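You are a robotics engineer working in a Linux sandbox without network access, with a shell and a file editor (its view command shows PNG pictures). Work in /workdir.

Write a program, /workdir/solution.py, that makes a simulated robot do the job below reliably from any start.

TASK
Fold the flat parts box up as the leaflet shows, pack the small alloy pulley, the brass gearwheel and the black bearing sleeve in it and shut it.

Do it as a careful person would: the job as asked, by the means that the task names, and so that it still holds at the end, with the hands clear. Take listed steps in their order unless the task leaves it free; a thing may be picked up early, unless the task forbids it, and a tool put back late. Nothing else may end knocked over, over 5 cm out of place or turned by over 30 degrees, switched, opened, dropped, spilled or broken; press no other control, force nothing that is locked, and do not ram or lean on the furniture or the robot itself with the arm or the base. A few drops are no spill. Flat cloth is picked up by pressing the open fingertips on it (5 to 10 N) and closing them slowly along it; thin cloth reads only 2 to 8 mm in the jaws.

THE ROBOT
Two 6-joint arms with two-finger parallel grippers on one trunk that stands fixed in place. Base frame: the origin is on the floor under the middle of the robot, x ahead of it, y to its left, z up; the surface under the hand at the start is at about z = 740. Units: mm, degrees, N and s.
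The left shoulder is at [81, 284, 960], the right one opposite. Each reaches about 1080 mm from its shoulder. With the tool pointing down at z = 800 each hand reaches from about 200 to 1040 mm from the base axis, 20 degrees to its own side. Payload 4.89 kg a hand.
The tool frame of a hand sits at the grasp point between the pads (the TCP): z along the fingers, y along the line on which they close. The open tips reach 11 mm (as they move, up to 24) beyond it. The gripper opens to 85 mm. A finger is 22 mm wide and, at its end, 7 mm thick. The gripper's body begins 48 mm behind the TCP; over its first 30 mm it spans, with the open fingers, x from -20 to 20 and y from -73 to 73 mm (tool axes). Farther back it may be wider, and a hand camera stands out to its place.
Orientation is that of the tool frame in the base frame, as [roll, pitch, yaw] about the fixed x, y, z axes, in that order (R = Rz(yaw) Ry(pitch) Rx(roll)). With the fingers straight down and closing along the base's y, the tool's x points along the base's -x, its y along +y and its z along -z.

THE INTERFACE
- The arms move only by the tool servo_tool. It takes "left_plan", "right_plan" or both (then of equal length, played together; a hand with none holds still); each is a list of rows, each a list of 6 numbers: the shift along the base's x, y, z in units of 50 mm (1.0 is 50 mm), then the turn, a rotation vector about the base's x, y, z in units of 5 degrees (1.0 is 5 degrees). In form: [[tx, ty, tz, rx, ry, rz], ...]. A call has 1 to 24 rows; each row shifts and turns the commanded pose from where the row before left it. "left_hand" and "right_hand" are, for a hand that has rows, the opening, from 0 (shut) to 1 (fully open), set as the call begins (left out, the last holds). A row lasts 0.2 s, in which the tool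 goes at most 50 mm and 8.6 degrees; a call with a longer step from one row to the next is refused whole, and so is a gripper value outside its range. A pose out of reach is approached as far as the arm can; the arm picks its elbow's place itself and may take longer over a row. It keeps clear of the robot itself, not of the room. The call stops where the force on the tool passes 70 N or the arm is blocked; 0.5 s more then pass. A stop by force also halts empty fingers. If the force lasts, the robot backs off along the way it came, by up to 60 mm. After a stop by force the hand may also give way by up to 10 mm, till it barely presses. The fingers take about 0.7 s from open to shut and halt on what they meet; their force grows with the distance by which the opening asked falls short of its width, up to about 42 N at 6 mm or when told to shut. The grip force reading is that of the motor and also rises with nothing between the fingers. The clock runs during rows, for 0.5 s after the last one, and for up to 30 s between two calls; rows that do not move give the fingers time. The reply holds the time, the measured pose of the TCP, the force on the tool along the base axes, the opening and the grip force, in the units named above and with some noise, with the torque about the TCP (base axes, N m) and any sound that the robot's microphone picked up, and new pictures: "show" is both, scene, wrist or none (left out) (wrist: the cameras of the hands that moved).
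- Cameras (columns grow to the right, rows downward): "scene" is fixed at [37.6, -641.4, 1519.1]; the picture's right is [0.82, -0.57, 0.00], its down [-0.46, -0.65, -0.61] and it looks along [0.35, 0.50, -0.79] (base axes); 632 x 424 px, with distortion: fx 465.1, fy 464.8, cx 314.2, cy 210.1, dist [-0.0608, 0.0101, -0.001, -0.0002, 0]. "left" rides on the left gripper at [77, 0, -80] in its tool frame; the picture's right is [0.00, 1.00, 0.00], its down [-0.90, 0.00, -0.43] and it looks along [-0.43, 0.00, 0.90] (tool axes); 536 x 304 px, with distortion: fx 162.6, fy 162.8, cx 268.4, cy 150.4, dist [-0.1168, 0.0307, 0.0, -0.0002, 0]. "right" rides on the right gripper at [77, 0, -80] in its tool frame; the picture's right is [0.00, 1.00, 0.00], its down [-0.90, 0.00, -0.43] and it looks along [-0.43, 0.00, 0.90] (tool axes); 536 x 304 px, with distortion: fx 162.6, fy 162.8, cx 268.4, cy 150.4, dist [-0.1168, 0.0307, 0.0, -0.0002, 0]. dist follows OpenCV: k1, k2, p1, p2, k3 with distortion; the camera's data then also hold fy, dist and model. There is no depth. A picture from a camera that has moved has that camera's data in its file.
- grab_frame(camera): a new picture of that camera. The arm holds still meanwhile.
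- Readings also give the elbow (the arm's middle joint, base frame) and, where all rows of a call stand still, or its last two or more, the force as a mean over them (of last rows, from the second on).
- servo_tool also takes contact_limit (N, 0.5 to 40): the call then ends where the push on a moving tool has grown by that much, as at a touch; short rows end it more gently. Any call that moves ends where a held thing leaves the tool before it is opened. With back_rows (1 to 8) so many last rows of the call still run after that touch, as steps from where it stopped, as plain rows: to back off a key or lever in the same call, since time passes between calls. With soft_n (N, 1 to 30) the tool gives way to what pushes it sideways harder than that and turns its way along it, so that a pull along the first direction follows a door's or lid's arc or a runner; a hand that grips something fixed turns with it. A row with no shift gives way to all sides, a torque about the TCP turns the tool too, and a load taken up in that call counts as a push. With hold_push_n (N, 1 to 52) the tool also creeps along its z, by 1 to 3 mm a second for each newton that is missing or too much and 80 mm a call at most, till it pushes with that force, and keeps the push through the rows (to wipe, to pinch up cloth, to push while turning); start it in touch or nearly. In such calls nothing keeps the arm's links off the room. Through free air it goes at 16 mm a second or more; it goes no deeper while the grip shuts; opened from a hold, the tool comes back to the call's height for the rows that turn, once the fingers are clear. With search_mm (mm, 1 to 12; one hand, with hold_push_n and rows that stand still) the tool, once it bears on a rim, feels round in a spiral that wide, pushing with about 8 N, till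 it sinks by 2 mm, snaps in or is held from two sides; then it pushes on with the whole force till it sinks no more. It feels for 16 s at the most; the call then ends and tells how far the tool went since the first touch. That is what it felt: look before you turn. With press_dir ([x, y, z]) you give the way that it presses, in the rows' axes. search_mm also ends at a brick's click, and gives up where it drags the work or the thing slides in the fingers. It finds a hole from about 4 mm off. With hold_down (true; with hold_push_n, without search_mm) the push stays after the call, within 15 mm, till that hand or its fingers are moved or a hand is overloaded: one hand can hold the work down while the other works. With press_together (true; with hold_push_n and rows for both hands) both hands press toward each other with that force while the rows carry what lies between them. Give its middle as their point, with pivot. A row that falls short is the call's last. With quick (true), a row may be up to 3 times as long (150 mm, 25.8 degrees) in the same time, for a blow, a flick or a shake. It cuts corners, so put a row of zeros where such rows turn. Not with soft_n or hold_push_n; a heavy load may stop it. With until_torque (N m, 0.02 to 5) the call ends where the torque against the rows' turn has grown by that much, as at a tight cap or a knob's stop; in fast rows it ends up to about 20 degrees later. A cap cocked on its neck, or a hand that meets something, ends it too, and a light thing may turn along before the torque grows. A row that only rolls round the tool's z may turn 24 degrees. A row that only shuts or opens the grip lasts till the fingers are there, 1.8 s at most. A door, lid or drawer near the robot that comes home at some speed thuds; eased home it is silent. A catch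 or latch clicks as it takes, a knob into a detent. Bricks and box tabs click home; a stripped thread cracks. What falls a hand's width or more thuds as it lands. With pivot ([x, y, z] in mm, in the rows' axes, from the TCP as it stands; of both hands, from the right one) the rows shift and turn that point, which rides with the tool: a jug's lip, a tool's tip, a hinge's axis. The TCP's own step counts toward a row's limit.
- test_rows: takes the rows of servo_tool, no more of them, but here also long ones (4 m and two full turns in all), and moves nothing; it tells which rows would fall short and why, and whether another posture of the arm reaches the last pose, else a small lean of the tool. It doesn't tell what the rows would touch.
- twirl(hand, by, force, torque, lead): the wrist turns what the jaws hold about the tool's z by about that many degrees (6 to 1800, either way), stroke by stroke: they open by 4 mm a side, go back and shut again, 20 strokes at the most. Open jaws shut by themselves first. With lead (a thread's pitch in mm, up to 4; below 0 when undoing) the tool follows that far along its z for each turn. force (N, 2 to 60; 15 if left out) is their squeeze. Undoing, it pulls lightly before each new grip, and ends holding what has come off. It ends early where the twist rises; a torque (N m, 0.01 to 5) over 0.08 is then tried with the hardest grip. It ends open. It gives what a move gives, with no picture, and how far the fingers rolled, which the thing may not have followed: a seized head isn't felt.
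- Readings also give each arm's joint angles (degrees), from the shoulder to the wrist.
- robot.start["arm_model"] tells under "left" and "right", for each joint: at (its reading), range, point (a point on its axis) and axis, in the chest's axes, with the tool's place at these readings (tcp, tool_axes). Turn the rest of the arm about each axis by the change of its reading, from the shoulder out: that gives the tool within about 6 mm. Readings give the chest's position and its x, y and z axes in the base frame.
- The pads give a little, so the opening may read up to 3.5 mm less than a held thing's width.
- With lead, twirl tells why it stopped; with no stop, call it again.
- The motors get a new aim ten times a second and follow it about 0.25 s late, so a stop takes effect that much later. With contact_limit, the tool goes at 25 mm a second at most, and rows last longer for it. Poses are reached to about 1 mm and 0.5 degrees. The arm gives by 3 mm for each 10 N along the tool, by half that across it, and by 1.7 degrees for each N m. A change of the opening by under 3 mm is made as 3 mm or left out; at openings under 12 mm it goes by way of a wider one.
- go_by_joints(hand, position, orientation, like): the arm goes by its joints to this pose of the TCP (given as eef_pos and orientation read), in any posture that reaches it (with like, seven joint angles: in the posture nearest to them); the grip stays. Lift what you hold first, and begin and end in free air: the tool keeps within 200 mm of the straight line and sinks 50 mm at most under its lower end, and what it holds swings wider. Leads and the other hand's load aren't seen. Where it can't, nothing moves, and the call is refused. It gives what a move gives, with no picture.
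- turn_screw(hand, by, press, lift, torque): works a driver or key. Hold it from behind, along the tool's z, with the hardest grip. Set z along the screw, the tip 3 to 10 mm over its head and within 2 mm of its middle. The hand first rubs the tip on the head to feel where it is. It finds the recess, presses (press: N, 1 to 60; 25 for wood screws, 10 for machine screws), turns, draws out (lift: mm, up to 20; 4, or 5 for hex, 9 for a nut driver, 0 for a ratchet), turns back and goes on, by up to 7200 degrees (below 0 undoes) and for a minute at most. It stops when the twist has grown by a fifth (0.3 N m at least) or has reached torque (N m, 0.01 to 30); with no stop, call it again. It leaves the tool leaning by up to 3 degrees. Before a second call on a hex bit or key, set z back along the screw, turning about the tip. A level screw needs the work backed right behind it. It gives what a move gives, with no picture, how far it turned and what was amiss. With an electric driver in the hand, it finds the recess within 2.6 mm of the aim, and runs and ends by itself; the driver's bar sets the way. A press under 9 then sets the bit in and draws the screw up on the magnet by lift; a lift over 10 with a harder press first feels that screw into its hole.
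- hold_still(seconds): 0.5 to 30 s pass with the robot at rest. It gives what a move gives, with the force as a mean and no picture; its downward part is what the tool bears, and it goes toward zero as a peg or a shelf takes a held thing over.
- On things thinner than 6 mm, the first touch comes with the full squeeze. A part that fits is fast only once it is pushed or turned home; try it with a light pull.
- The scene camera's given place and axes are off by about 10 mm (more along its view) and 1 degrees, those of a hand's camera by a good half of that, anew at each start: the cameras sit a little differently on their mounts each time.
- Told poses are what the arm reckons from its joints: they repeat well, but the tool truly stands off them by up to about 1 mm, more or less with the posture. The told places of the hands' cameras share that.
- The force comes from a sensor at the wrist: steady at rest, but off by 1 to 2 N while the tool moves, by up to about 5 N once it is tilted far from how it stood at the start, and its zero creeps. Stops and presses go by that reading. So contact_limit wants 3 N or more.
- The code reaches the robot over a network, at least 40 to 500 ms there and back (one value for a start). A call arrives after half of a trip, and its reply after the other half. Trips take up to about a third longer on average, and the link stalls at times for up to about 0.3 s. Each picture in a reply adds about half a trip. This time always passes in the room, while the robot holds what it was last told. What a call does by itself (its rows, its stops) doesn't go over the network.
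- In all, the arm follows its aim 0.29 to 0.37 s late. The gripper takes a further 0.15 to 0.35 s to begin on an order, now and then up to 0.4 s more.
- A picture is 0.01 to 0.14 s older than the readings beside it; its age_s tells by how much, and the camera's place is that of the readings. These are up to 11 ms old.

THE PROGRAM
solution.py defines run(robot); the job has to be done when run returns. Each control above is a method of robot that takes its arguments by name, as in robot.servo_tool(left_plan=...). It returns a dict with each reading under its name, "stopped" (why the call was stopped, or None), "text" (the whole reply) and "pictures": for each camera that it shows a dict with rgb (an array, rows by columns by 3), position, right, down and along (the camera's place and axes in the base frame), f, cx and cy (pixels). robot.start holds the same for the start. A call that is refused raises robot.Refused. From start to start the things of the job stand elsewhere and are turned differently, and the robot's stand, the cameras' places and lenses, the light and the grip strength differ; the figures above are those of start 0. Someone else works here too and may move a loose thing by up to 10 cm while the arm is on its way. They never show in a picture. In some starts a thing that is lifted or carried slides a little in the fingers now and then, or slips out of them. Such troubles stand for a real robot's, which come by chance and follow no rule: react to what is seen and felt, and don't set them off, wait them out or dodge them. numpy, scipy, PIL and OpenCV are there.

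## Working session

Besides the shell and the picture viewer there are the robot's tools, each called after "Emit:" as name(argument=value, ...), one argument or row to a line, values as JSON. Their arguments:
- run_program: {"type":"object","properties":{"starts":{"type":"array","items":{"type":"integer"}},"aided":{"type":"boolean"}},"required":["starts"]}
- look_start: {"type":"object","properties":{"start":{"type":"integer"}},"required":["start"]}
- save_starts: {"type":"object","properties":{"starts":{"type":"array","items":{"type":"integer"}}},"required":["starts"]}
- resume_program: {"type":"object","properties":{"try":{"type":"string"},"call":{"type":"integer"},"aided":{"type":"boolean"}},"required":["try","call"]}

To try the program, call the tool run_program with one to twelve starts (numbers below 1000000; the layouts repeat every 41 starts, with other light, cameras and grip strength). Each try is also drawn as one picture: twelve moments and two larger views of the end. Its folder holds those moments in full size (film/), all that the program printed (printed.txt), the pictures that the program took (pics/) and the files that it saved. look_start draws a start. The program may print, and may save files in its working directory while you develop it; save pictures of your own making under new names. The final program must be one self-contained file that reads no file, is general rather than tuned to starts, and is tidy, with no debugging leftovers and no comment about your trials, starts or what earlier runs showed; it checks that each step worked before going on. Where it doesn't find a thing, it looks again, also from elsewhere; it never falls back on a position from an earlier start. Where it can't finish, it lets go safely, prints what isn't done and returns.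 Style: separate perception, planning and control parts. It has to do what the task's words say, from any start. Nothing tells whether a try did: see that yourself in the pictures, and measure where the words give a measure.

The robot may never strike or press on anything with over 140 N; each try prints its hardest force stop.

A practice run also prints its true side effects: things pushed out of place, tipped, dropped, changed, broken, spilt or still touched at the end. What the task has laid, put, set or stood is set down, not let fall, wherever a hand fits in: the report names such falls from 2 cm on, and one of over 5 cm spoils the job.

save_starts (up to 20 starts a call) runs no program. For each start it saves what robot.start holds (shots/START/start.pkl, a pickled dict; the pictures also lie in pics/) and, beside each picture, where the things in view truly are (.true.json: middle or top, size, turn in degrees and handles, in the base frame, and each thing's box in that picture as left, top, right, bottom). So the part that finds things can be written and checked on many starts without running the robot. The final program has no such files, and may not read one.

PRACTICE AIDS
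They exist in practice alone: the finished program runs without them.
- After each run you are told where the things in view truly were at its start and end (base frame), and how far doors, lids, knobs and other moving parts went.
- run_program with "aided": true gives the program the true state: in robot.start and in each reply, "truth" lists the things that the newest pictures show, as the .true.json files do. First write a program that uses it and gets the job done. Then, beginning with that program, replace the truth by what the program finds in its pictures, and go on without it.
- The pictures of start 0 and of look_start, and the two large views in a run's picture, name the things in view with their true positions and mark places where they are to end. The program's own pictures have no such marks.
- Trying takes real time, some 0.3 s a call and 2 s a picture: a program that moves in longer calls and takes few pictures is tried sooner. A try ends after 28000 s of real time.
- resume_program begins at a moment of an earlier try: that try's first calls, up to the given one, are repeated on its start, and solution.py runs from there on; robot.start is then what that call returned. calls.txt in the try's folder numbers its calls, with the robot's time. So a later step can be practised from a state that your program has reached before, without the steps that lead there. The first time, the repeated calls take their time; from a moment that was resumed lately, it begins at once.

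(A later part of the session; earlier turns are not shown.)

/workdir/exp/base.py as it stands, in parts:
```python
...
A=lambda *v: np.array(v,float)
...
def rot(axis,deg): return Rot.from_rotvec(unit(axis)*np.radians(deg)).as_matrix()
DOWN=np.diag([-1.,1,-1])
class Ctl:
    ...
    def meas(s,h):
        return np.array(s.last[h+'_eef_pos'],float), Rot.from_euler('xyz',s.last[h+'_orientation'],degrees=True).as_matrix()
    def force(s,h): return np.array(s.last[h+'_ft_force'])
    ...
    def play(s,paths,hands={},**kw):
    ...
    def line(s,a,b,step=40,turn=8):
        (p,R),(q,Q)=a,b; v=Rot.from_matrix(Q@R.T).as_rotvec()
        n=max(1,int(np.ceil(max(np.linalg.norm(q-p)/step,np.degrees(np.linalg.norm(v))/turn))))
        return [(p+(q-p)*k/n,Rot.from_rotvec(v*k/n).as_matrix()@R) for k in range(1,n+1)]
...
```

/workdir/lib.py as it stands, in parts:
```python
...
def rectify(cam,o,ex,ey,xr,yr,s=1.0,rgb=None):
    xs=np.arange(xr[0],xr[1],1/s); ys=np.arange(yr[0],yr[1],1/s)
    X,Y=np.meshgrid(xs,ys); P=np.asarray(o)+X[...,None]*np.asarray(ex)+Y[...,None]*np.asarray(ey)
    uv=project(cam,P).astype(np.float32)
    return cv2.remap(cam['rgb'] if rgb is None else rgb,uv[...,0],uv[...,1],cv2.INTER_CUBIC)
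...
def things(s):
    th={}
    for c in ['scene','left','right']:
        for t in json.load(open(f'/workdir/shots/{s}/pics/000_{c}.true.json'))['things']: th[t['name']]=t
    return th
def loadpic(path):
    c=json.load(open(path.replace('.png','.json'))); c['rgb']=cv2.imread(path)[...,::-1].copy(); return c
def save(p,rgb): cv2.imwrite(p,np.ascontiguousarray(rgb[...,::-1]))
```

View /workdir/v/a.png

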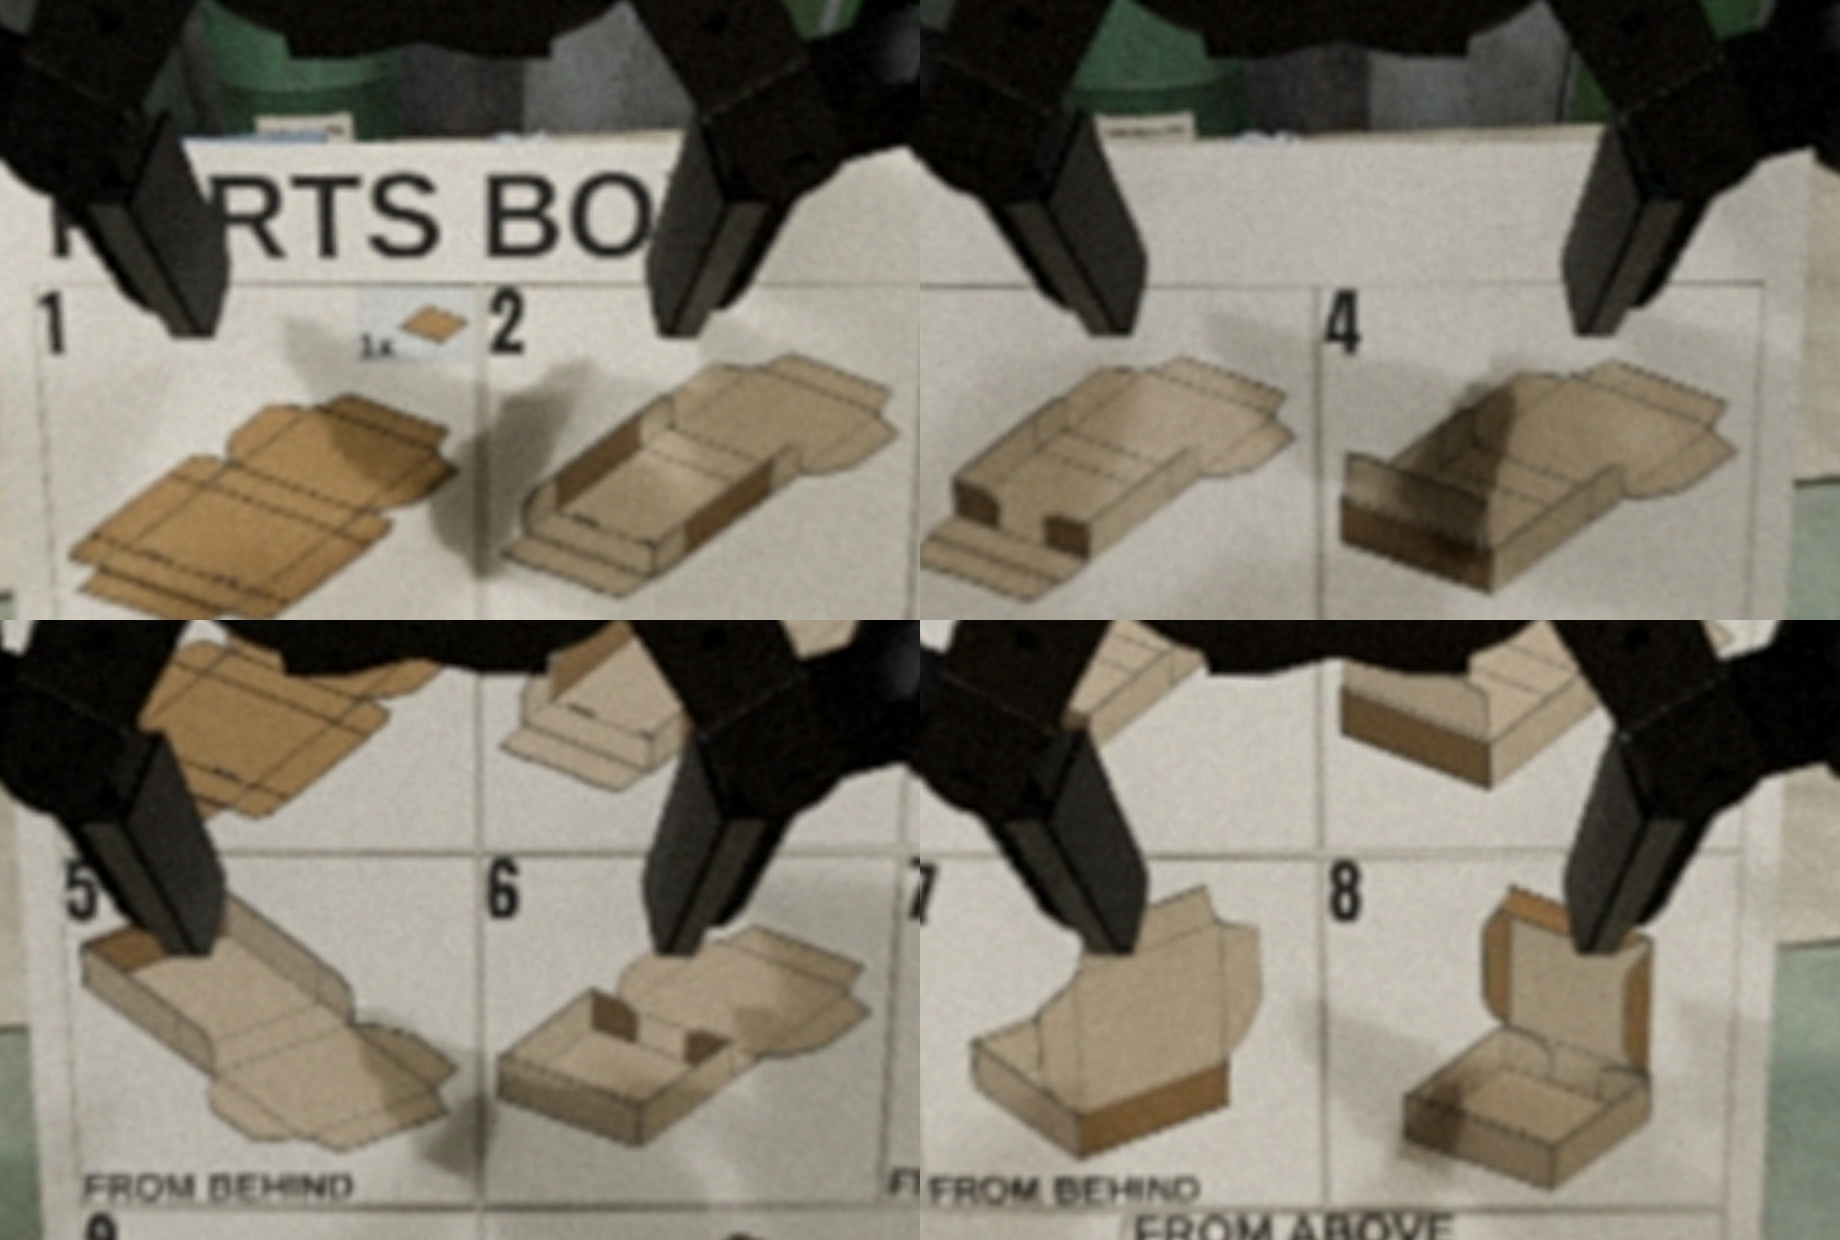

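View /workdir/v/b.png

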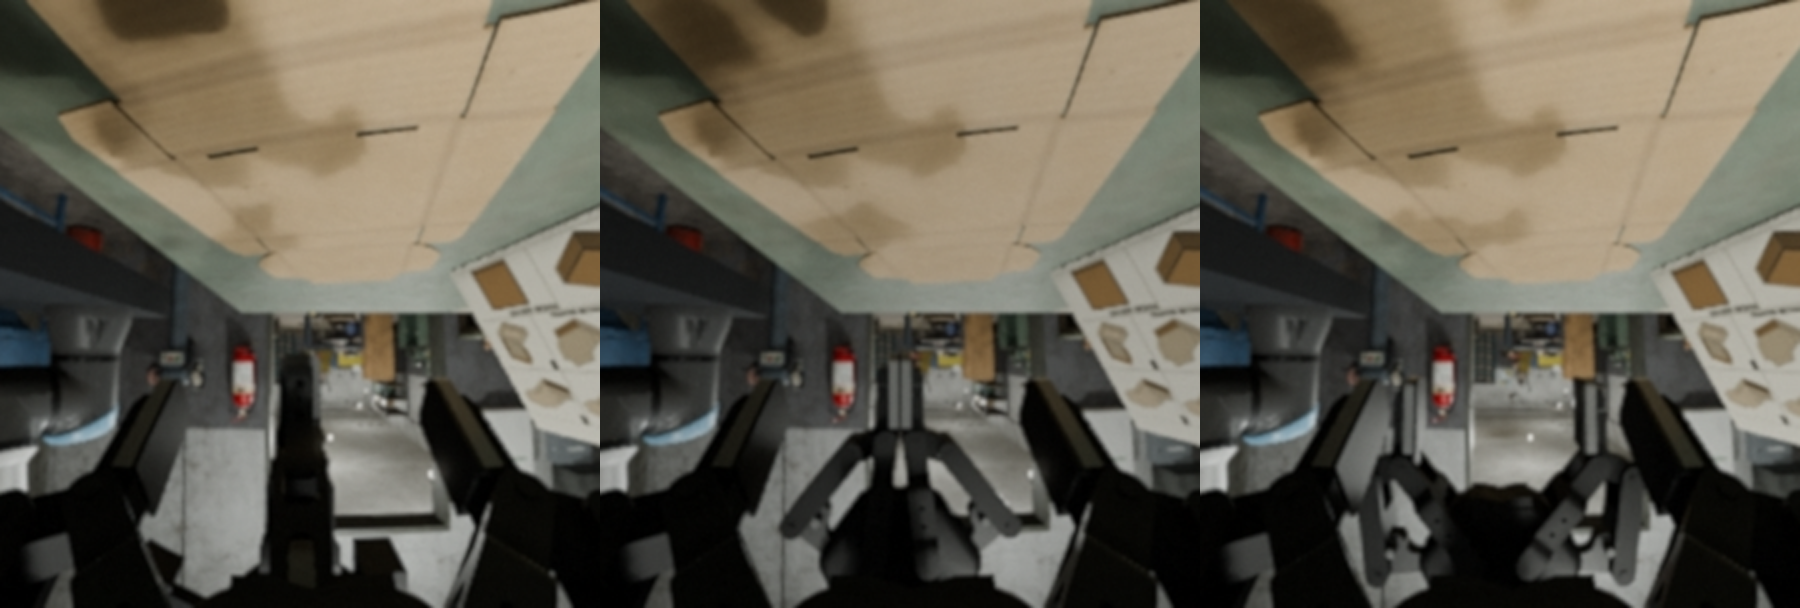

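```bash
cd /workdir; python3 -c "
from lib import *
from collections import defaultdict
np.set_printoptions(precision=1,suppress=True)
D=defaultdict(list)
for s in range(41):
    th=things(s); b=th['flat parts box']; 
    # refine yaw from the pivots
    a=np.radians(b['yaw']); 
    if 'flat parts box left side' in th and 'flat parts box right side' in th:
        v=np.array(th['flat parts box right side']['centre'])-th['flat parts box left side']['centre']; a=np.arctan2(v[1],v[0])
    R=np.array([[np.cos(a),np.sin(a),0],[-np.sin(a),np.cos(a),0],[0,0,1]]); o=np.array(b['centre'])*[1,1,0]+[0,0,740]
    for n,t in th.items():
        if 'pivot' in t:
            D[n].append(np.r_[R@(t['pivot']-o),R@(t['centre']-o),R@t['axis']])
for n,v in sorted(D.items()): print(n,len(v),np.mean(v,0))
P='runs/004_start2/pics/'
a=np.radians(-166.4); ex=np.array([np.cos(a),np.sin(a),0]); ey=np.array([-np.sin(a),np.cos(a),0]); o=np.array([472,-100,743.])
ims=[]
for n,xr in [('006',(-220,-20)),('008',(-20,180)),('009',(180,380))]:
    ims.append(rectify(loadpic(P+n+'_right.png'),o,ey,ex,xr,(-160,160),3))
im=np.hstack(ims)
for x in range(-200,380,20):
    cv2.line(im,((x+220)*3,470),((x+220)*3,490),(0,0,255),1); cv2.putText(im,str(x),((x+220)*3-12,505),0,0.4,(0,0,255))
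for y in range(-140,160,20):
    cv2.line(im,(650,(y+160)*3),(670,(y+160)*3),(0,0,255),1); cv2.putText(im,str(y),(675,(y+160)*3+4),0,0.4,(0,0,255))
save('v/a.png',im)
"
```

```text
flat parts box back wall 41 [  0.   86.7   1.    0.  113.4   1.    1.   -0.    0. ]
flat parts box front wall 37 [  -0.1  -86.6    1.    -0.1 -113.2    1.    -1.     0.     0. ]
flat parts box inner wall 31 [  -0.  -146.2    1.    -0.  -172.5    1.    -1.     0.     0. ]
flat parts box left back ear 41 [-118.8   83.2    1.  -118.   112.7    1.     1.    -0.     0. ]
flat parts box left front ear 38 [-118.8  -83.     1.  -118.1 -112.5    1.    -1.     0.     0. ]
flat parts box left lid wing 38 [ -87.   221.4    1.  -107.6  224.8    1.     0.     1.     0. ]
flat parts box left side 41 [ -91.4    0.2    1.  -118.2    0.1    1.     0.     1.     0. ]
flat parts box lid 38 [  0.1 139.7   1.    0.  221.4   1.    1.   -0.    0. ]
flat parts box lid flap 15 [  0.1 302.8   1.    0.1 324.7   1.    1.   -0.    0. ]
flat parts box right back ear 20 [118.7  83.3   1.  118.  112.7   1.    1.   -0.    0. ]
flat parts box right front ear 9 [ 118.9  -83.     1.1  117.8 -112.5    1.    -1.     0.     0. ]
flat parts box right lid wing 9 [ 86.9 221.4   1.  107.7 224.9   1.   -0.   -1.    0. ]
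flat parts box right side 18 [ 91.6   0.1   1.  118.3   0.1   1.   -0.   -1.    0. ]
flat parts box wall top 34 [  -0.1 -139.6    1.    -0.2 -143.1    1.    -1.     0.     0. ]
```

View /workdir/v/a.png

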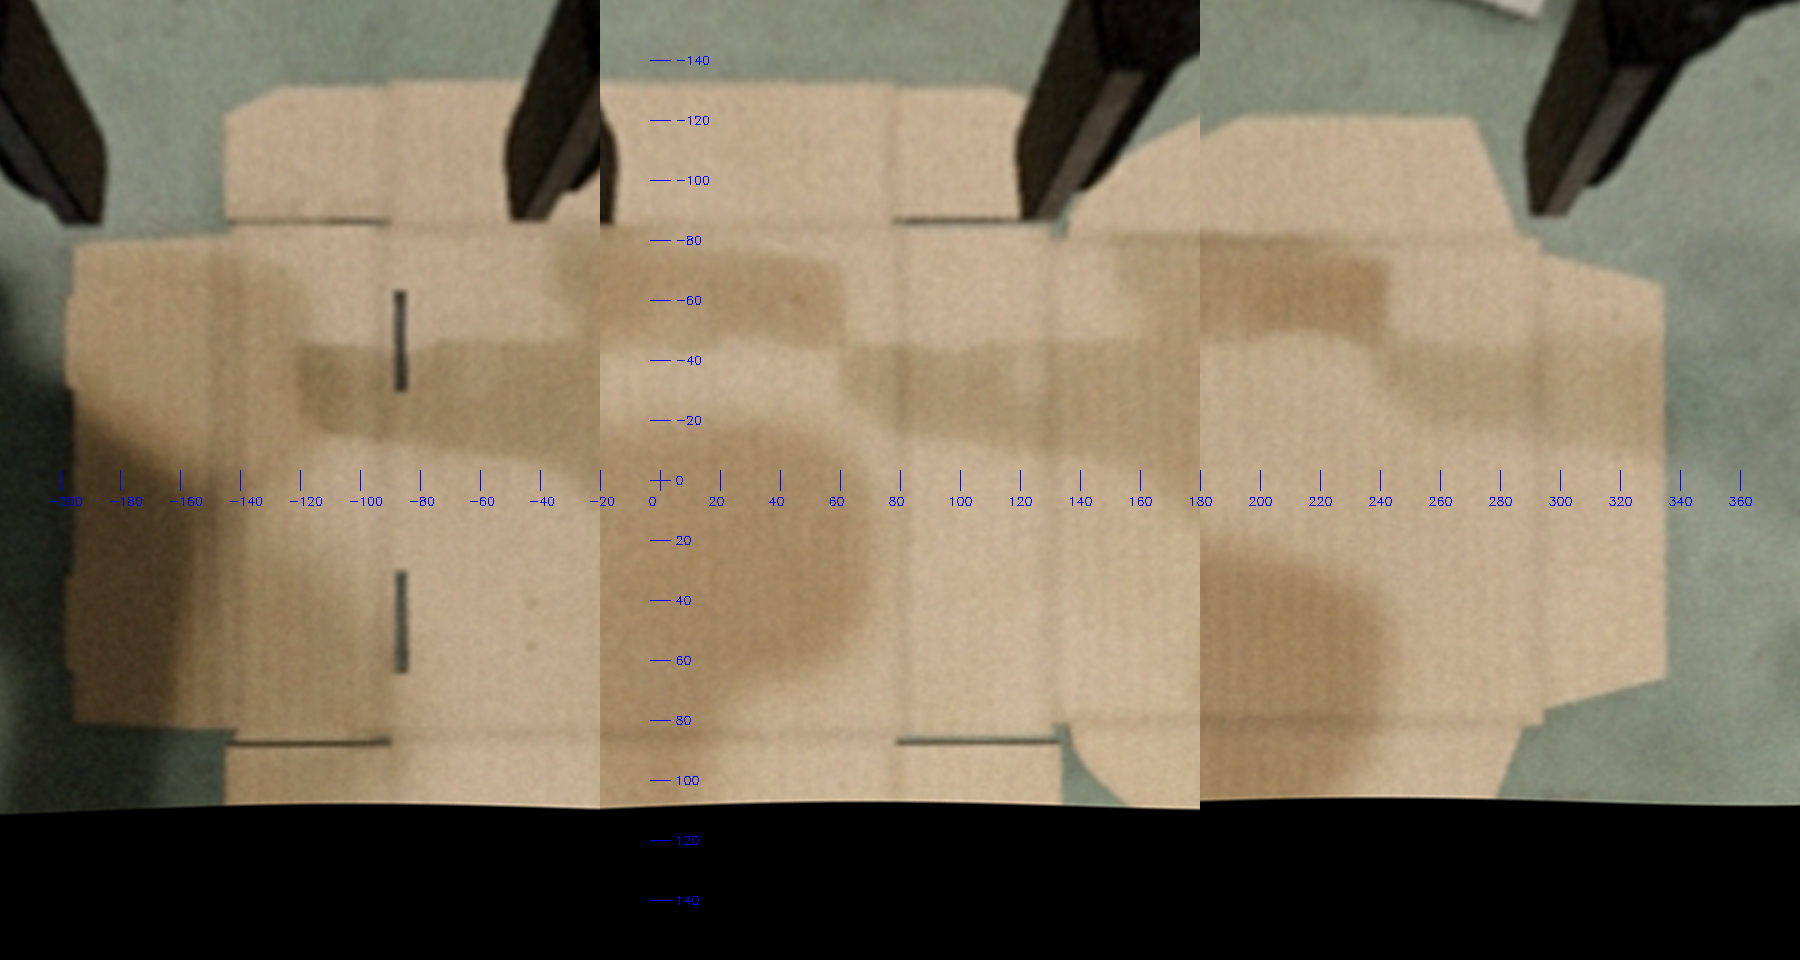

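```bash
cd /workdir; cat >> exp/base.py <<'E'
def truth(d): return {t['name'].replace('flat parts box ','').replace('flat parts box','box'):t for t in d['truth']}
def reach(op): return np.interp(op,[0,20,42.8,60,72,85.2],[24,23.8,22.2,19,15.8,11])
class Box:
    def __init__(s,T):
        b=T['box']; a=np.radians(b['yaw']-180)
        for n in ('lid','inner wall'):
            if n in T and abs(T[n]['now'])<2 and abs(T.get('back wall' if n=='lid' else 'front wall',{'now':9})['now'])<2:
                v=(np.array(T[n]['centre'])-b['centre'])*(-1 if n=='lid' else 1); a=np.arctan2(v[1],v[0])-np.pi/2; break
        s.o=A(b['centre'][0],b['centre'][1],740); s.R=rot(A(0,0,1),np.degrees(a)); s.a=np.degrees(a)
    def pose(s,tip,R=DOWN,op=0):
        Q=s.R@R; return s.o+s.R@np.asarray(tip,float)-Q[:,2]*reach(op),Q
def angles(c,tag='',cam='scene'):
    d=c.r.grab_frame(camera=cam); T=truth(d)
    print(tag,{''.join(w[0] for w in n.split()) if ' ' in n else n:t['now'] for n,t in T.items() if 'now' in t and abs(t['now'])>0.5},T.get('box',{}).get('centre'),T.get('box',{}).get('yaw'),T.get('box',{}).get('tilt'))
    return T
X,Y,Z=np.eye(3)
E
cat > exp/e2.py <<'E'
def run(robot):
    c=Ctl(robot); B=Box(truth(robot.start)); print(B.o,B.a)
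    def go(h,tip,R=DOWN,op=0,**k):
        r=c.go(h,*B.pose(tip,R,op),hand=op/85,**k); return r
    def rep(h,tag): 
        p,R=c.meas(h); print(tag,'tip',B.R.T@(p+R[:,2]*reach(c.last[h+'_opening'])-B.o),'F',B.R.T@np.array(c.last.get(h+'_mean force',c.force(h))),'M',c.last[h+'_moment'])
    go('right',(-160,-20,150)); go('right',(-160,-20,10),still=2)
    go('left',(40,50,150)); go('left',(40,50,10),still=2); go('left',(40,50,-6),step=3,still=3); rep('left','hold')
    go('right',(-160,-20,0.5),step=3,still=3); rep('right','down')
    for x in (-157,-156,-155,-154.5):
        go('right',(x,-20,0.5),still=3); rep('right',x)
    L=53.5; pre=1.3
    def tip(a): 
        a=np.radians(a); return (-91.5-(L-pre)*np.cos(a)-1.5*np.sin(a)-11,-20,0.5+min(L*np.sin(a),35))
    a0=0
    for a in (4,10,20,30,45,60,75,90):
        path=[B.pose(tip(t)) for t in np.linspace(a0,a,4)[1:]]; a0=a
        c.play({'right':path+[path[-1]]*3}); rep('right',a)
        if a in (10,30,60,90): angles(c,a)
    go('right',(-150,-20,35),step=10,still=3); angles(c,'released')
    robot.hold_still(seconds=10); angles(c,'later')
    for x in (-90,-75,-60):
        go('right',(x,-20,35),step=10,still=3); rep('right',x); angles(c,x)
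        go('right',(-150,-20,35),step=10,still=3); angles(c,'released')
    robot.hold_still(seconds=20); angles(c,'later')
    go('right',(-150,-20,150)); go('left',(40,50,150)); angles(c,'free')
E
cat exp/base.py exp/e2.py > solution.py
```

```text
(no output)
```

Emit:
run_program(
  starts=[2],
  aided=true,
)

```text
start 2: the program ran to its end; ended at 95 s after 43 calls; force stops 0; side effects: none; picture: runs/005_start2/film.png
truly, at the start (base frame, mm): flat parts box middle [472.0, -100.0, 741.0], turned -166.0 degrees; small alloy pulley middle [338.0, 254.0, 748.0], turned -161.0 degrees; flat parts box inside top [473.0, -102.0, 743.0], turned -166.0 degrees; brass gearwheel middle [675.0, 173.0, 748.0], turned 120.0 degrees; black bearing sleeve middle [505.0, 265.0, 748.0], turned -24.0 degrees; leaflet middle [822.0, -156.0, 873.0], turned -96.0 degrees; flat parts box left back ear middle [613.0, -182.0, 741.0], turned to 0.0 degrees (shut 90.0, open 0.0); flat parts box left side middle [587.0, -73.0, 741.0], turned to 0.0 degrees (shut 90.0, open 0.0); flat parts box left lid wing middle [629.0, -293.0, 741.0], turned to 0.0 degrees (shut 90.0, open 0.0); flat parts box back wall middle [499.0, -210.0, 741.0], turned to -0.0 degrees (shut 90.0, open 0.0); flat parts box left front ear middle [561.0, 37.0, 741.0], turned to -0.0 degrees (shut 90.0, open 0.0); flat parts box lid middle [524.0, -315.0, 741.0], turned to 0.0 degrees (shut 90.0, open 0.0); flat parts box inner wall middle [432.0, 68.0, 741.0], turned to -0.0 degrees (shut 90.0, open 0.0); flat parts box front wall middle [446.0, 10.0, 741.0], turned to -0.0 degrees (shut 90.0, open 0.0); flat parts box wall top middle [439.0, 39.0, 741.0], turned to -0.0 degrees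 (shut 90.0, open 0.0); flat parts box right back ear middle [384.0, -237.0, 741.0], turned to 0.0 degrees (shut 90.0, open 0.0)
truly, at the end (base frame, mm): flat parts box middle [473.0, -101.0, 741.0], turned -167.0 degrees; small alloy pulley middle [338.0, 254.0, 748.0], turned -161.0 degrees; flat parts box inside top [473.0, -102.0, 743.0], turned -167.0 degrees; brass gearwheel middle [675.0, 173.0, 748.0], turned 120.0 degrees; black bearing sleeve middle [505.0, 265.0, 748.0], turned -24.0 degrees; flat parts box right side middle [358.0, -128.0, 742.0], turned to 0.5 degrees (shut 90.0, open 0.0); flat parts box front wall middle [447.0, 9.0, 742.0], turned to 0.0 degrees (shut 90.0, open 0.0); flat parts box left side middle [588.0, -73.0, 742.0], turned to 0.0 degrees (shut 90.0, open 0.0); flat parts box right back ear middle [384.0, -238.0, 742.0], turned to -0.0 degrees (shut 90.0, open 0.0); flat parts box wall top middle [440.0, 38.0, 742.0], turned to -0.0 degrees (shut 90.0, open 0.0); flat parts box left front ear middle [562.0, 36.0, 742.0], turned to 0.0 degrees (shut 90.0, open 0.0); flat parts box inner wall middle [433.0, 67.0, 742.0], turned to -0.0 degrees (shut 90.0, open 0.0); flat parts box right front ear middle [332.0, -19.0, 742.0], turned to -0.0 degrees (shut 90.0, open 0.0); flat parts box back wall middle [499.0, -211.0, 742.0], turned to 0.0 degrees (shut 90.0, open 0.0); flat parts box left back ear middle [614.0, -183.0, 742.0], turned to 0.0 degrees (shut 90.0, open 0.0); flat parts box right lid wing middle [420.0, -344.0, 741.0], turned to -0.0 degrees (shut 90.0, open 0.0)
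truly, parts that move: flat parts box left back ear turns from 90 (shut) to 0 (open) degrees: 0 at the start, 0 to 0 on the way, 0 at the end; flat parts box left side turns from 90 (shut) to 0 (open) degrees: 0 at the start, 0 to 0 on the way, 0 at the end; flat parts box left lid wing turns from 90 (shut) to 0 (open) degrees: 0 at the start, 0 to 0 on the way, 0 at the end; flat parts box back wall turns from 90 (shut) to 0 (open) degrees: -0 at the start, -0 to -0 on the way, 0 at the end; flat parts box left front ear turns from 90 (shut) to 0 (open) degrees: -0 at the start, -0 to -0 on the way, 0 at the end; flat parts box lid turns from 90 (shut) to 0 (open) degrees: 0 at the start, 0 to 0 on the way, 0 at the end; flat parts box inner wall turns from 90 (shut) to 0 (open) degrees: -0 at the start, -0 to -0 on the way, -0 at the end; flat parts box front wall turns from 90 (shut) to 0 (open) degrees: -0 at the start, -0 to -0 on the way, 0 at the end
[ 472. -100.  740.] 13.596481866097644
hold tip [39.6 49.9  2.3] F [-3.7  5.  18.7] M [0.06, 0.1, 0.02]
down tip [-160.3  -20.4    0.4] F [-0.4 -0.2 -0.1] M [0.03, -0.05, 0.01]
-157 tip [-157.3  -19.6    1. ] F [-0.2 -0.2 -0.5] M [0.01, -0.01, 0.01]
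-156 tip [-156.2  -19.7    1. ] F [-0.1 -0.3  0. ] M [0.04, 0.02, 0.01]
-155 tip [-155.6  -20.1    0.3] F [-0.2 -0.1  0.1] M [0.0, -0.02, 0.01]
-154.5 tip [-154.8  -20.2    0.2] F [-2.6 -0.   0.2] M [0.0, -0.01, 0.0]
4 tip [-155.4  -19.8    3.7] F [-0.  -0.3 -0.4] M [0.04, 0.0, 0.0]
10 tip [-154.6  -20.     9.7] F [-0.1 -0.1 -0.6] M [0.03, 0.0, -0.01]
10 {} [472.0, -100.0, 741.0] -166.0 0
20 tip [-151.9  -20.    18.9] F [-0.2  0.1 -0.9] M [0.01, -0.06, -0.01]
30 tip [-148.7  -19.8   27.3] F [-0.3 -0.2 -0.5] M [0.02, -0.05, 0.0]
30 {} [472.0, -101.0, 741.0] -167.0 0
45 tip [-141.   -20.    35.2] F [ 0.  -0.  -0.5] M [-0.02, 0.0, -0.01]
60 tip [-130.4  -19.6   35.7] F [-0.1 -0.1 -1. ] M [0.02, -0.01, -0.01]
60 {} [473.0, -101.0, 741.0] -167.0 0
75 tip [-117.5  -20.2   35. ] F [-0.2 -0.3 -0.2] M [0.03, -0.04, -0.01]
90 tip [-104.6  -20.1   35.7] F [ 0.3 -0.5 -0.5] M [0.06, 0.04, -0.01]
90 {} [473.0, -101.0, 741.0] -167.0 0
released {} [473.0, -101.0, 741.0] -167.0 0
later {} [473.0, -101.0, 741.0] -167.0 0
-90 tip [-90.3 -20.3  34.6] F [ 0.3 -0.5 -0.1] M [0.02, 0.05, -0.01]
-90 {} [473.0, -101.0, 741.0] -167.0 0
released {} [473.0, -101.0, 741.0] -167.0 0
-75 tip [-75.4 -20.3  34.7] F [-0.  -0.1 -0.1] M [0.02, -0.01, 0.0]
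-75 {} [473.0, -101.0, 741.0] -167.0 0
released {} [473.0, -101.0, 741.0] -167.0 0
-60 tip [-61.5 -19.7  34.7] F [-5.9 -0.8  0.2] M [0.14, -0.46, 0.3]
-60 {} [473.0, -101.0, 741.0] -167.0 0
released {} [473.0, -101.0, 741.0] -167.0 0
later {} [473.0, -101.0, 741.0] -167.0 0
free {} [473.0, -101.0, 741.0] -167.0 0
```

```bash
cd /workdir; cat > exp/e2.py <<'E'
def run(robot):
    c=Ctl(robot); B=Box(truth(robot.start)); print(B.o,B.a)
    def go(h,tip,R=DOWN,op=0,**k):
        r=c.go(h,*B.pose(tip,R,op),hand=op/85,**k); return r
    def rep(h,tag): 
        p,R=c.meas(h); print(tag,'tip',B.R.T@(p+R[:,2]*reach(c.last[h+'_opening'])-B.o),'F',B.R.T@np.array(c.last.get(h+'_mean force',c.force(h))),'M',c.last[h+'_moment'])
    go('right',(-160,0,150)); go('right',(-160,0,10),still=2)
    H=rot(Y,20)@DOWN
    go('left',(60,0,150),H,85); go('left',(60,0,10),H,85,still=2); go('left',(60,0,-6),H,85,step=3,still=3); rep('left','hold')
    go('right',(-160,0,0.3),step=3,still=3); rep('right','down')
    for x in (-156,-155,-154.5,-154,-153.5):
        go('right',(x,0,0.3),still=3); rep('right',x)
    L=53.5; pre=2.5
    def tip(a): 
        a=np.radians(a); return (-91.5-(L-pre)*np.cos(a)-1.5*np.sin(a)-11,0,0.3+min(L*np.sin(a),35))
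    a0=0
    for a in (1,2,4,10,20,30,45,60,75,90):
        path=[B.pose(tip(t)) for t in np.linspace(a0,a,4)[1:]]; a0=a
        c.play({'right':path+[path[-1]]*3}); rep('right',a)
        if a in (4,10,30,60,90): angles(c,a)
    go('right',(-150,0,35),step=10,still=3); angles(c,'released')
    robot.hold_still(seconds=10); angles(c,'later')
    for x in (-90,-75,-60):
        go('right',(x,0,35),step=10,still=3); rep('right',x); angles(c,x)
        go('right',(-150,0,35),step=10,still=3); angles(c,'released')
    robot.hold_still(seconds=20); angles(c,'later')
    go('right',(-150,0,150)); go('left',(60,0,150),H,85); angles(c,'free')
E
cat exp/base.py exp/e2.py > solution.py
```

```text
(no output)
```

Emit:
run_program(
  starts=[2],
  aided=true,
)

```text
start 2: the program ran to its end; ended at 101 s after 47 calls; force stops 0; side effects: none; picture: runs/006_start2/film.png
truly, at the start (base frame, mm): flat parts box middle [472.0, -100.0, 741.0], turned -166.0 degrees; small alloy pulley middle [338.0, 254.0, 748.0], turned -161.0 degrees; flat parts box inside top [473.0, -102.0, 743.0], turned -166.0 degrees; brass gearwheel middle [675.0, 173.0, 748.0], turned 120.0 degrees; black bearing sleeve middle [505.0, 265.0, 748.0], turned -24.0 degrees; leaflet middle [822.0, -156.0, 873.0], turned -96.0 degrees; flat parts box left back ear middle [613.0, -182.0, 741.0], turned to 0.0 degrees (shut 90.0, open 0.0); flat parts box left side middle [587.0, -73.0, 741.0], turned to 0.0 degrees (shut 90.0, open 0.0); flat parts box left lid wing middle [629.0, -293.0, 741.0], turned to 0.0 degrees (shut 90.0, open 0.0); flat parts box back wall middle [499.0, -210.0, 741.0], turned to -0.0 degrees (shut 90.0, open 0.0); flat parts box left front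 ear middle [561.0, 37.0, 741.0], turned to -0.0 degrees (shut 90.0, open 0.0); flat parts box lid middle [524.0, -315.0, 741.0], turned to 0.0 degrees (shut 90.0, open 0.0); flat parts box inner wall middle [432.0, 68.0, 741.0], turned to -0.0 degrees (shut 90.0, open 0.0); flat parts box front wall middle [446.0, 10.0, 741.0], turned to -0.0 degrees (shut 90.0, open 0.0); flat parts box wall top middle [439.0, 39.0, 741.0], turned to -0.0 degrees (shut 90.0, open 0.0); flat parts box right back ear middle [384.0, -237.0, 741.0], turned to 0.0 degrees (shut 90.0, open 0.0)
truly, at the end (base frame, mm): flat parts box middle [474.0, -101.0, 741.0], turned -167.0 degrees; small alloy pulley middle [338.0, 254.0, 748.0], turned -161.0 degrees; flat parts box inside top [474.0, -102.0, 743.0], turned -167.0 degrees; brass gearwheel middle [675.0, 173.0, 748.0], turned 120.0 degrees; black bearing sleeve middle [505.0, 265.0, 748.0], turned -24.0 degrees; flat parts box left side middle [589.0, -73.0, 742.0], turned to 0.1 degrees (shut 90.0, open 0.0); flat parts box right side middle [359.0, -128.0, 742.0], turned to 1.2 degrees (shut 90.0, open 0.0); flat parts box left front ear middle [562.0, 36.0, 742.0], turned to 0.0 degrees (shut 90.0, open 0.0); flat parts box left back ear middle [615.0, -183.0, 742.0], turned to 0.1 degrees (shut 90.0, open 0.0); flat parts box front wall middle [447.0, 9.0, 742.0], turned to 0.0 degrees (shut 90.0, open 0.0); flat parts box back wall middle [500.0, -211.0, 742.0], turned to 0.0 degrees (shut 90.0, open 0.0); flat parts box right front ear middle [333.0, -19.0, 742.0], turned to -0.0 degrees (shut 90.0, open 0.0); flat parts box right back ear middle [385.0, -238.0, 742.0], turned to 0.0 degrees (shut 90.0, open 0.0); flat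 parts box wall top middle [440.0, 38.0, 742.0], turned to -0.0 degrees (shut 90.0, open 0.0); flat parts box inner wall middle [433.0, 67.0, 742.0], turned to -0.0 degrees (shut 90.0, open 0.0); flat parts box left lid wing middle [631.0, -294.0, 742.0], turned to 0.0 degrees (shut 90.0, open 0.0)
truly, parts that move: flat parts box left back ear turns from 90 (shut) to 0 (open) degrees: 0 at the start, 0 to 0.1 on the way, 0.1 at the end; flat parts box left side turns from 90 (shut) to 0 (open) degrees: 0 at the start, 0 to 0.1 on the way, 0.1 at the end; flat parts box left lid wing turns from 90 (shut) to 0 (open) degrees: 0 at the start, 0 to 0 on the way, 0 at the end; flat parts box back wall turns from 90 (shut) to 0 (open) degrees: -0 at the start, -0 to 0.1 on the way, 0 at the end; flat parts box left front ear turns from 90 (shut) to 0 (open) degrees: -0 at the start, -0 to -0 on the way, 0 at the end; flat parts box lid turns from 90 (shut) to 0 (open) degrees: 0 at the start, 0 to 0 on the way, 0 at the end; flat parts box inner wall turns from 90 (shut) to 0 (open) degrees: -0 at the start, -0 to -0 on the way, -0 at the end; flat parts box front wall turns from 90 (shut) to 0 (open) degrees: -0 at the start, -0 to -0 on the way, 0 at the end
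[ 472. -100.  740.] 13.596481866097644
hold tip [59.5  0.1  5.3] F [-7.9  7.3 28.7] M [0.31, -0.1, 0.03]
down tip [-160.4    0.     0.7] F [-0.6 -0.4  0.2] M [0.05, -0.07, 0.01]
-156 tip [-156.4    0.4    1. ] F [-0.4 -0.3 -0.3] M [0.06, -0.04, 0.01]
-155 tip [-155.     0.4    0.6] F [-0.5 -0.3 -0.5] M [0.03, -0.02, 0.0]
-154.5 tip [-154.8    0.4    0.6] F [-0.5 -0.4 -0.5] M [0.02, -0.04, -0.01]
-154 tip [-154.8    0.5    0.6] F [-2.5 -0.6 -0.4] M [0.01, 0.06, 0.0]
-153.5 tip [-154.7    0.5    0.6] F [-2.7 -0.7 -0.4] M [-0.01, 0.03, -0.01]
1 tip [-154.6    0.4    0.6] F [-2.7 -0.8 -0.4] M [0.02, 0.0, -0.01]
2 tip [-154.2    0.3    1.5] F [-2.9 -0.6 -0.7] M [-0.01, 0.05, -0.01]
4 tip [-154.2    0.5    3.7] F [-2.5 -0.1 -0.3] M [0.02, 0.09, 0.0]
4 {'rs': 1.7} [473.0, -101.0, 741.0] -166.0 0
10 tip [-153.2    0.4    9.7] F [ 0.3 -0.4 -0.9] M [0.0, 0.04, -0.01]
10 {'rs': 1.3} [473.0, -101.0, 741.0] -166.0 0
20 tip [-151.     0.5   19.2] F [-0.2 -0.5 -0.3] M [0.05, 0.01, -0.03]
30 tip [-147.4    0.2   26.8] F [-0.5 -0.1 -0.7] M [0.03, -0.09, -0.02]
30 {'rs': 1.3} [473.0, -101.0, 741.0] -166.0 0
45 tip [-139.7    0.8   35.3] F [-0.1 -0.2  0. ] M [0.04, -0.01, -0.01]
60 tip [-129.6    0.4   35.8] F [-0.6  0.1 -0.6] M [0.0, -0.11, -0.01]
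60 {'rs': 1.3} [473.0, -101.0, 741.0] -166.0 0
75 tip [-117.4    0.2   35.5] F [-0.3 -0.6 -0.5] M [0.09, -0.04, -0.01]
90 tip [-104.2    0.6   35.3] F [-0.3 -0.1 -0.2] M [0.03, -0.05, -0.01]
90 {'rs': 1.3} [473.0, -101.0, 741.0] -166.0 0
released {'rs': 1.3} [473.0, -101.0, 741.0] -167.0 0
later {'rs': 1.2} [474.0, -101.0, 741.0] -167.0 0
-90 tip [-90.6  -0.   35. ] F [-0.3 -0.7 -0.1] M [0.12, -0.04, -0.01]
-90 {'rs': 1.2} [474.0, -101.0, 741.0] -167.0 0
released {'rs': 1.2} [474.0, -101.0, 741.0] -167.0 0
-75 tip [-75.2   0.1  34.7] F [ 0.  -0.3  0.1] M [0.05, -0.01, 0.0]
-75 {'rs': 1.2} [474.0, -101.0, 741.0] -167.0 0
released {'rs': 1.2} [474.0, -101.0, 741.0] -167.0 0
-60 tip [-60.7   0.5  35.2] F [-0.1 -0.  -0.2] M [-0.03, 0.0, 0.0]
-60 {'rs': 1.2} [474.0, -101.0, 741.0] -167.0 0
released {'rs': 1.2} [474.0, -101.0, 741.0] -167.0 0
later {'rs': 1.2} [474.0, -101.0, 741.0] -167.0 0
free {'rs': 1.2} [474.0, -101.0, 741.0] -167.0 0
```

```bash
cd /workdir; cat >> exp/base.py <<'E'
class Exp(Ctl):
    def __init__(s,robot):
        super().__init__(robot); s.B=Box(truth(robot.start)); s.zero={'left':np.zeros(3),'right':np.zeros(3)}; s.op={h:s.last[h+'_opening'] for h in s.zero}
    def to(s,h,tip,R=DOWN,op=0,**k):
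        s.op[h]=op
        return s.go(h,*s.B.pose(tip,R,op),hand=op/85,**k)
    def F(s,h): return np.array(s.last.get(h+'_mean force',s.force(h)))-s.zero[h]
    def tare(s,h): s.zero[h]=np.array(s.last.get(h+'_mean force',s.force(h)))
    def tip(s,h):
        p,R=s.meas(h); return s.B.R.T@(p+R[:,2]*reach(s.last[h+'_opening'])-s.B.o)
    def rp(s,h,tag=''): print(tag,'tip',s.tip(h),'err',s.B.R.T@(s.meas(h)[0]-s.cmd[h][0]),'F',s.B.R.T@s.F(h),'M',s.last[h+'_moment'],'op',s.last[h+'_opening'])
    def press(s,h,f,lat=A(0,0,0)):
        s.tare(h); s.go(h,s.cmd[h][0]-A(0,0,15),step=2,contact_limit=3); s.go(h,s.cmd[h][0]-A(0,0,2),still=3)
        for k in range(5):
            F=s.F(h); s.rp(h,'press'); e=F-A(0,0,f)-s.B.R@lat
            if np.linalg.norm(e[:2])<1.5 and abs(e[2])<2.5: break
            dz=np.clip(e[2]/2.7,-3,3)
            s.go(h,s.cmd[h][0]+A(e[0]/5,e[1]/5,dz),still=3)
E
cat > exp/e2.py <<'E'
def run(robot):
    c=Exp(robot); B=c.B
    c.to('right',(-160,0,150)); c.to('right',(-160,0,10),still=3); c.tare('right')
    H=rot(Y,20)@DOWN
    c.to('left',(60,0,150),H,85); c.to('left',(60,0,14),H,85,still=3); c.press('left',30); angles(c,'held')
    c.to('right',(-160,0,0),step=3,still=3); c.rp('right','down')
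    for x in (-155,-154,-153,-152,-151):
        c.to('right',(x,0,0),still=3); c.rp('right',x)
    c.rp('left'); angles(c,'pushed')
    L=53.5; pre=5
    def tip(a): 
        a=np.radians(a); return (-91.5-(L-pre)*np.cos(a)-1.5*np.sin(a)-11,0,0+min(L*np.sin(a),35))
    a0=0
    for a in (2,4,10,20,30,45,60,75,90):
        path=[B.pose(tip(t)) for t in np.linspace(a0,a,4)[1:]]; a0=a
        c.play({'right':path+[path[-1]]*3}); c.rp('right',a)
        if a in (4,10,30,60,90): angles(c,a)
    c.to('right',(-150,0,35),step=10,still=3); angles(c,'released')
    robot.hold_still(seconds=10); angles(c,'later')
    for x in (-90,-75,-60):
        c.to('right',(x,0,35),step=10,still=3); c.rp('right',x); angles(c,x)
        c.to('right',(-150,0,35),step=10,still=3); angles(c,'released')
    robot.hold_still(seconds=20); angles(c,'later')
    c.to('right',(-150,0,150)); c.to('left',(60,0,150),H,85); angles(c,'free')
E
cat exp/base.py exp/e2.py > solution.py
```

```text
(no output)
```

Emit:
run_program(
  starts=[2],
  aided=true,
)

```text
start 2: the program ran to its end; ended at 110 s after 54 calls; force stops 0; side effects: none; picture: runs/007_start2/film.png
truly, at the start (base frame, mm): flat parts box middle [472.0, -100.0, 741.0], turned -166.0 degrees; small alloy pulley middle [338.0, 254.0, 748.0], turned -161.0 degrees; flat parts box inside top [473.0, -102.0, 743.0], turned -166.0 degrees; brass gearwheel middle [675.0, 173.0, 748.0], turned 120.0 degrees; black bearing sleeve middle [505.0, 265.0, 748.0], turned -24.0 degrees; leaflet middle [822.0, -156.0, 873.0], turned -96.0 degrees; flat parts box left back ear middle [613.0, -182.0, 741.0], turned to 0.0 degrees (shut 90.0, open 0.0); flat parts box left side middle [587.0, -73.0, 741.0],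 turned to 0.0 degrees (shut 90.0, open 0.0); flat parts box left lid wing middle [629.0, -293.0, 741.0], turned to 0.0 degrees (shut 90.0, open 0.0); flat parts box back wall middle [499.0, -210.0, 741.0], turned to -0.0 degrees (shut 90.0, open 0.0); flat parts box left front ear middle [561.0, 37.0, 741.0], turned to -0.0 degrees (shut 90.0, open 0.0); flat parts box lid middle [524.0, -315.0, 741.0], turned to 0.0 degrees (shut 90.0, open 0.0); flat parts box inner wall middle [432.0, 68.0, 741.0], turned to -0.0 degrees (shut 90.0, open 0.0); flat parts box front wall middle [446.0, 10.0, 741.0], turned to -0.0 degrees (shut 90.0, open 0.0); flat parts box wall top middle [439.0, 39.0, 741.0], turned to -0.0 degrees (shut 90.0, open 0.0); flat parts box right back ear middle [384.0, -237.0, 741.0], turned to 0.0 degrees (shut 90.0, open 0.0)
truly, at the end (base frame, mm): flat parts box middle [472.0, -100.0, 741.0], turned -166.0 degrees; small alloy pulley middle [338.0, 254.0, 748.0], turned -161.0 degrees; flat parts box inside top [473.0, -102.0, 743.0], turned -166.0 degrees; brass gearwheel middle [675.0, 173.0, 748.0], turned 120.0 degrees; black bearing sleeve middle [505.0, 265.0, 748.0], turned -24.0 degrees; flat parts box left side middle [587.0, -72.0, 742.0], turned to 0.1 degrees (shut 90.0, open 0.0); flat parts box right side middle [357.0, -128.0, 742.0], turned to 0.6 degrees (shut 90.0, open 0.0); flat parts box left front ear middle [560.0, 37.0, 742.0], turned to 0.0 degrees (shut 90.0, open 0.0); flat parts box left back ear middle [614.0, -182.0, 742.0], turned to 0.1 degrees (shut 90.0, open 0.0); flat parts box front wall middle [445.0, 10.0, 742.0], turned to 0.0 degrees (shut 90.0, open 0.0); flat parts box back wall middle [499.0,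 -210.0, 742.0], turned to 0.0 degrees (shut 90.0, open 0.0); flat parts box right front ear middle [331.0, -19.0, 742.0], turned to -0.0 degrees (shut 90.0, open 0.0); flat parts box right back ear middle [384.0, -237.0, 742.0], turned to 0.0 degrees (shut 90.0, open 0.0); flat parts box wall top middle [438.0, 39.0, 742.0], turned to -0.0 degrees (shut 90.0, open 0.0); flat parts box inner wall middle [431.0, 68.0, 742.0], turned to -0.0 degrees (shut 90.0, open 0.0); flat parts box left lid wing middle [630.0, -293.0, 742.0], turned to 0.0 degrees (shut 90.0, open 0.0)
truly, parts that move: flat parts box left back ear turns from 90 (shut) to 0 (open) degrees: 0 at the start, 0 to 0.1 on the way, 0.1 at the end; flat parts box left side turns from 90 (shut) to 0 (open) degrees: 0 at the start, 0 to 0.1 on the way, 0.1 at the end; flat parts box left lid wing turns from 90 (shut) to 0 (open) degrees: 0 at the start, 0 to 0 on the way, 0 at the end; flat parts box back wall turns from 90 (shut) to 0 (open) degrees: -0 at the start, -0 to 0.1 on the way, 0 at the end; flat parts box left front ear turns from 90 (shut) to 0 (open) degrees: -0 at the start, -0 to -0 on the way, 0 at the end; flat parts box lid turns from 90 (shut) to 0 (open) degrees: 0 at the start, 0 to 0 on the way, 0 at the end; flat parts box inner wall turns from 90 (shut) to 0 (open) degrees: -0 at the start, -0 to -0 on the way, -0 at the end; flat parts box front wall turns from 90 (shut) to 0 (open) degrees: -0 at the start, -0 to -0 on the way, 0 at the end
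F [-0.9 -0.4  0.4] M [0.05, -0.02, 0.01] op 0.0
-154 tip [-154.9    0.6    0.4] err [-0.9  0.6  0.4] F [-2.6 -0.3  1. ] M [0.06, 0.03, 0.01] op 0.0
-153 tip [-155.     0.6    0.4] err [-1.9  0.6  0.4] F [-4.4 -0.4  0.6] M [0.02, 0.06, 0.01] op 0.0
-152 tip [-154.9    0.7    0.5] err [-2.7  0.7  0.5] F [-7.5  0.1  1.7] M [0.01, 0.12, 0.0] op 0.0
-151 tip [-154.7    0.3    0.5] err [-3.5  0.2  0.5] F [-9.1  1.5  2. ] M [0.03, 0.17, 0.03] op 0.0
 tip [59.9  0.4  5.5] err [ 2.6 -1.9 13.1] F [-1.4  0.5 29.3] M [0.27, -0.18, 0.11] op 85.5
pushed {} [473.0, -100.0, 741.0] -166.0 0
2 tip [-154.7    0.1    1.5] err [-3.5  0.1 -0.4] F [-7.1  0.3 -0.1] M [0.0, 0.15, 0.01] op 0.0
4 tip [-154.6    0.1    3.1] err [-3.4  0.1 -0.6] F [-6.8  0.3 -0.7] M [0.02, 0.18, 0.01] op 0.0
4 {'rs': 3.0} [473.0, -100.0, 741.0] -166.0 0
10 tip [-151.     0.5    9.2] err [-0.5  0.5 -0.1] F [-0.4 -0.3 -0.1] M [0.05, 0.06, -0.01] op 0.0
10 {'rs': 0.7} [473.0, -100.0, 741.0] -166.0 0
20 tip [-149.2    0.2   18.6] err [-0.6  0.2  0.3] F [-0.8 -0.1  0.3] M [-0.01, -0.03, -0.01] op 0.0
30 tip [-146.3    0.7   27.2] err [-1.1  0.7  0.5] F [-0.6  0.1 -0.2] M [-0.02, -0.01, -0.01] op 0.0
30 {'rs': 0.7} [473.0, -100.0, 741.0] -166.0 0
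45 tip [-138.3   -0.2   35.6] err [-0.5 -0.2  0.6] F [-1.1 -0.5  0.2] M [0.12, -0.07, -0.01] op 0.0
60 tip [-128.4    0.4   34.9] err [-0.4  0.4 -0.1] F [-0.6 -0.3  0.4] M [0.05, 0.0, -0.01] op 0.0
60 {'rs': 0.7} [473.0, -100.0, 741.0] -166.0 0
75 tip [-117.7    0.2   35.8] err [-1.2  0.2  0.8] F [-0.9 -0.2  0.3] M [0.04, -0.05, -0.02] op 0.0
90 tip [-104.5    0.4   35.7] err [-0.5  0.4  0.7] F [-0.8 -0.5  0.7] M [0.06, -0.05, 0.0] op 0.0
90 {'rs': 0.7} [473.0, -100.0, 741.0] -166.0 0
released {'rs': 0.7} [473.0, -100.0, 741.0] -166.0 0
later {'rs': 0.7} [473.0, -100.0, 741.0] -166.0 0
-90 tip [-90.7  -0.2  35.3] err [-0.7 -0.2  0.3] F [-0.6 -0.1  0.5] M [0.03, -0.04, -0.01] op 0.0
-90 {'rs': 0.7} [473.0, -100.0, 741.0] -166.0 0
released {'rs': 0.7} [473.0, -100.0, 741.0] -166.0 0
-75 tip [-75.7   0.3  35.1] err [-0.7  0.3  0.1] F [-0.9 -0.2  0.2] M [0.03, -0.05, 0.0] op 0.0
-75 {'rs': 0.7} [473.0, -100.0, 741.0] -166.0 0
released {'rs': 0.7} [473.0, -100.0, 741.0] -166.0 0
-60 tip [-60.9   0.2  35.1] err [-0.9  0.2  0.1] F [-0.3 -0.   0.5] M [0.01, 0.0, -0.01] op 0.0
-60 {'rs': 0.6} [473.0, -100.0, 741.0] -166.0 0
released {'rs': 0.6} [473.0, -100.0, 741.0] -166.0 0
later {'rs': 0.6} [473.0, -100.0, 741.0] -166.0 0
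free {'rs': 0.6} [472.0, -100.0, 741.0] -166.0 0
```

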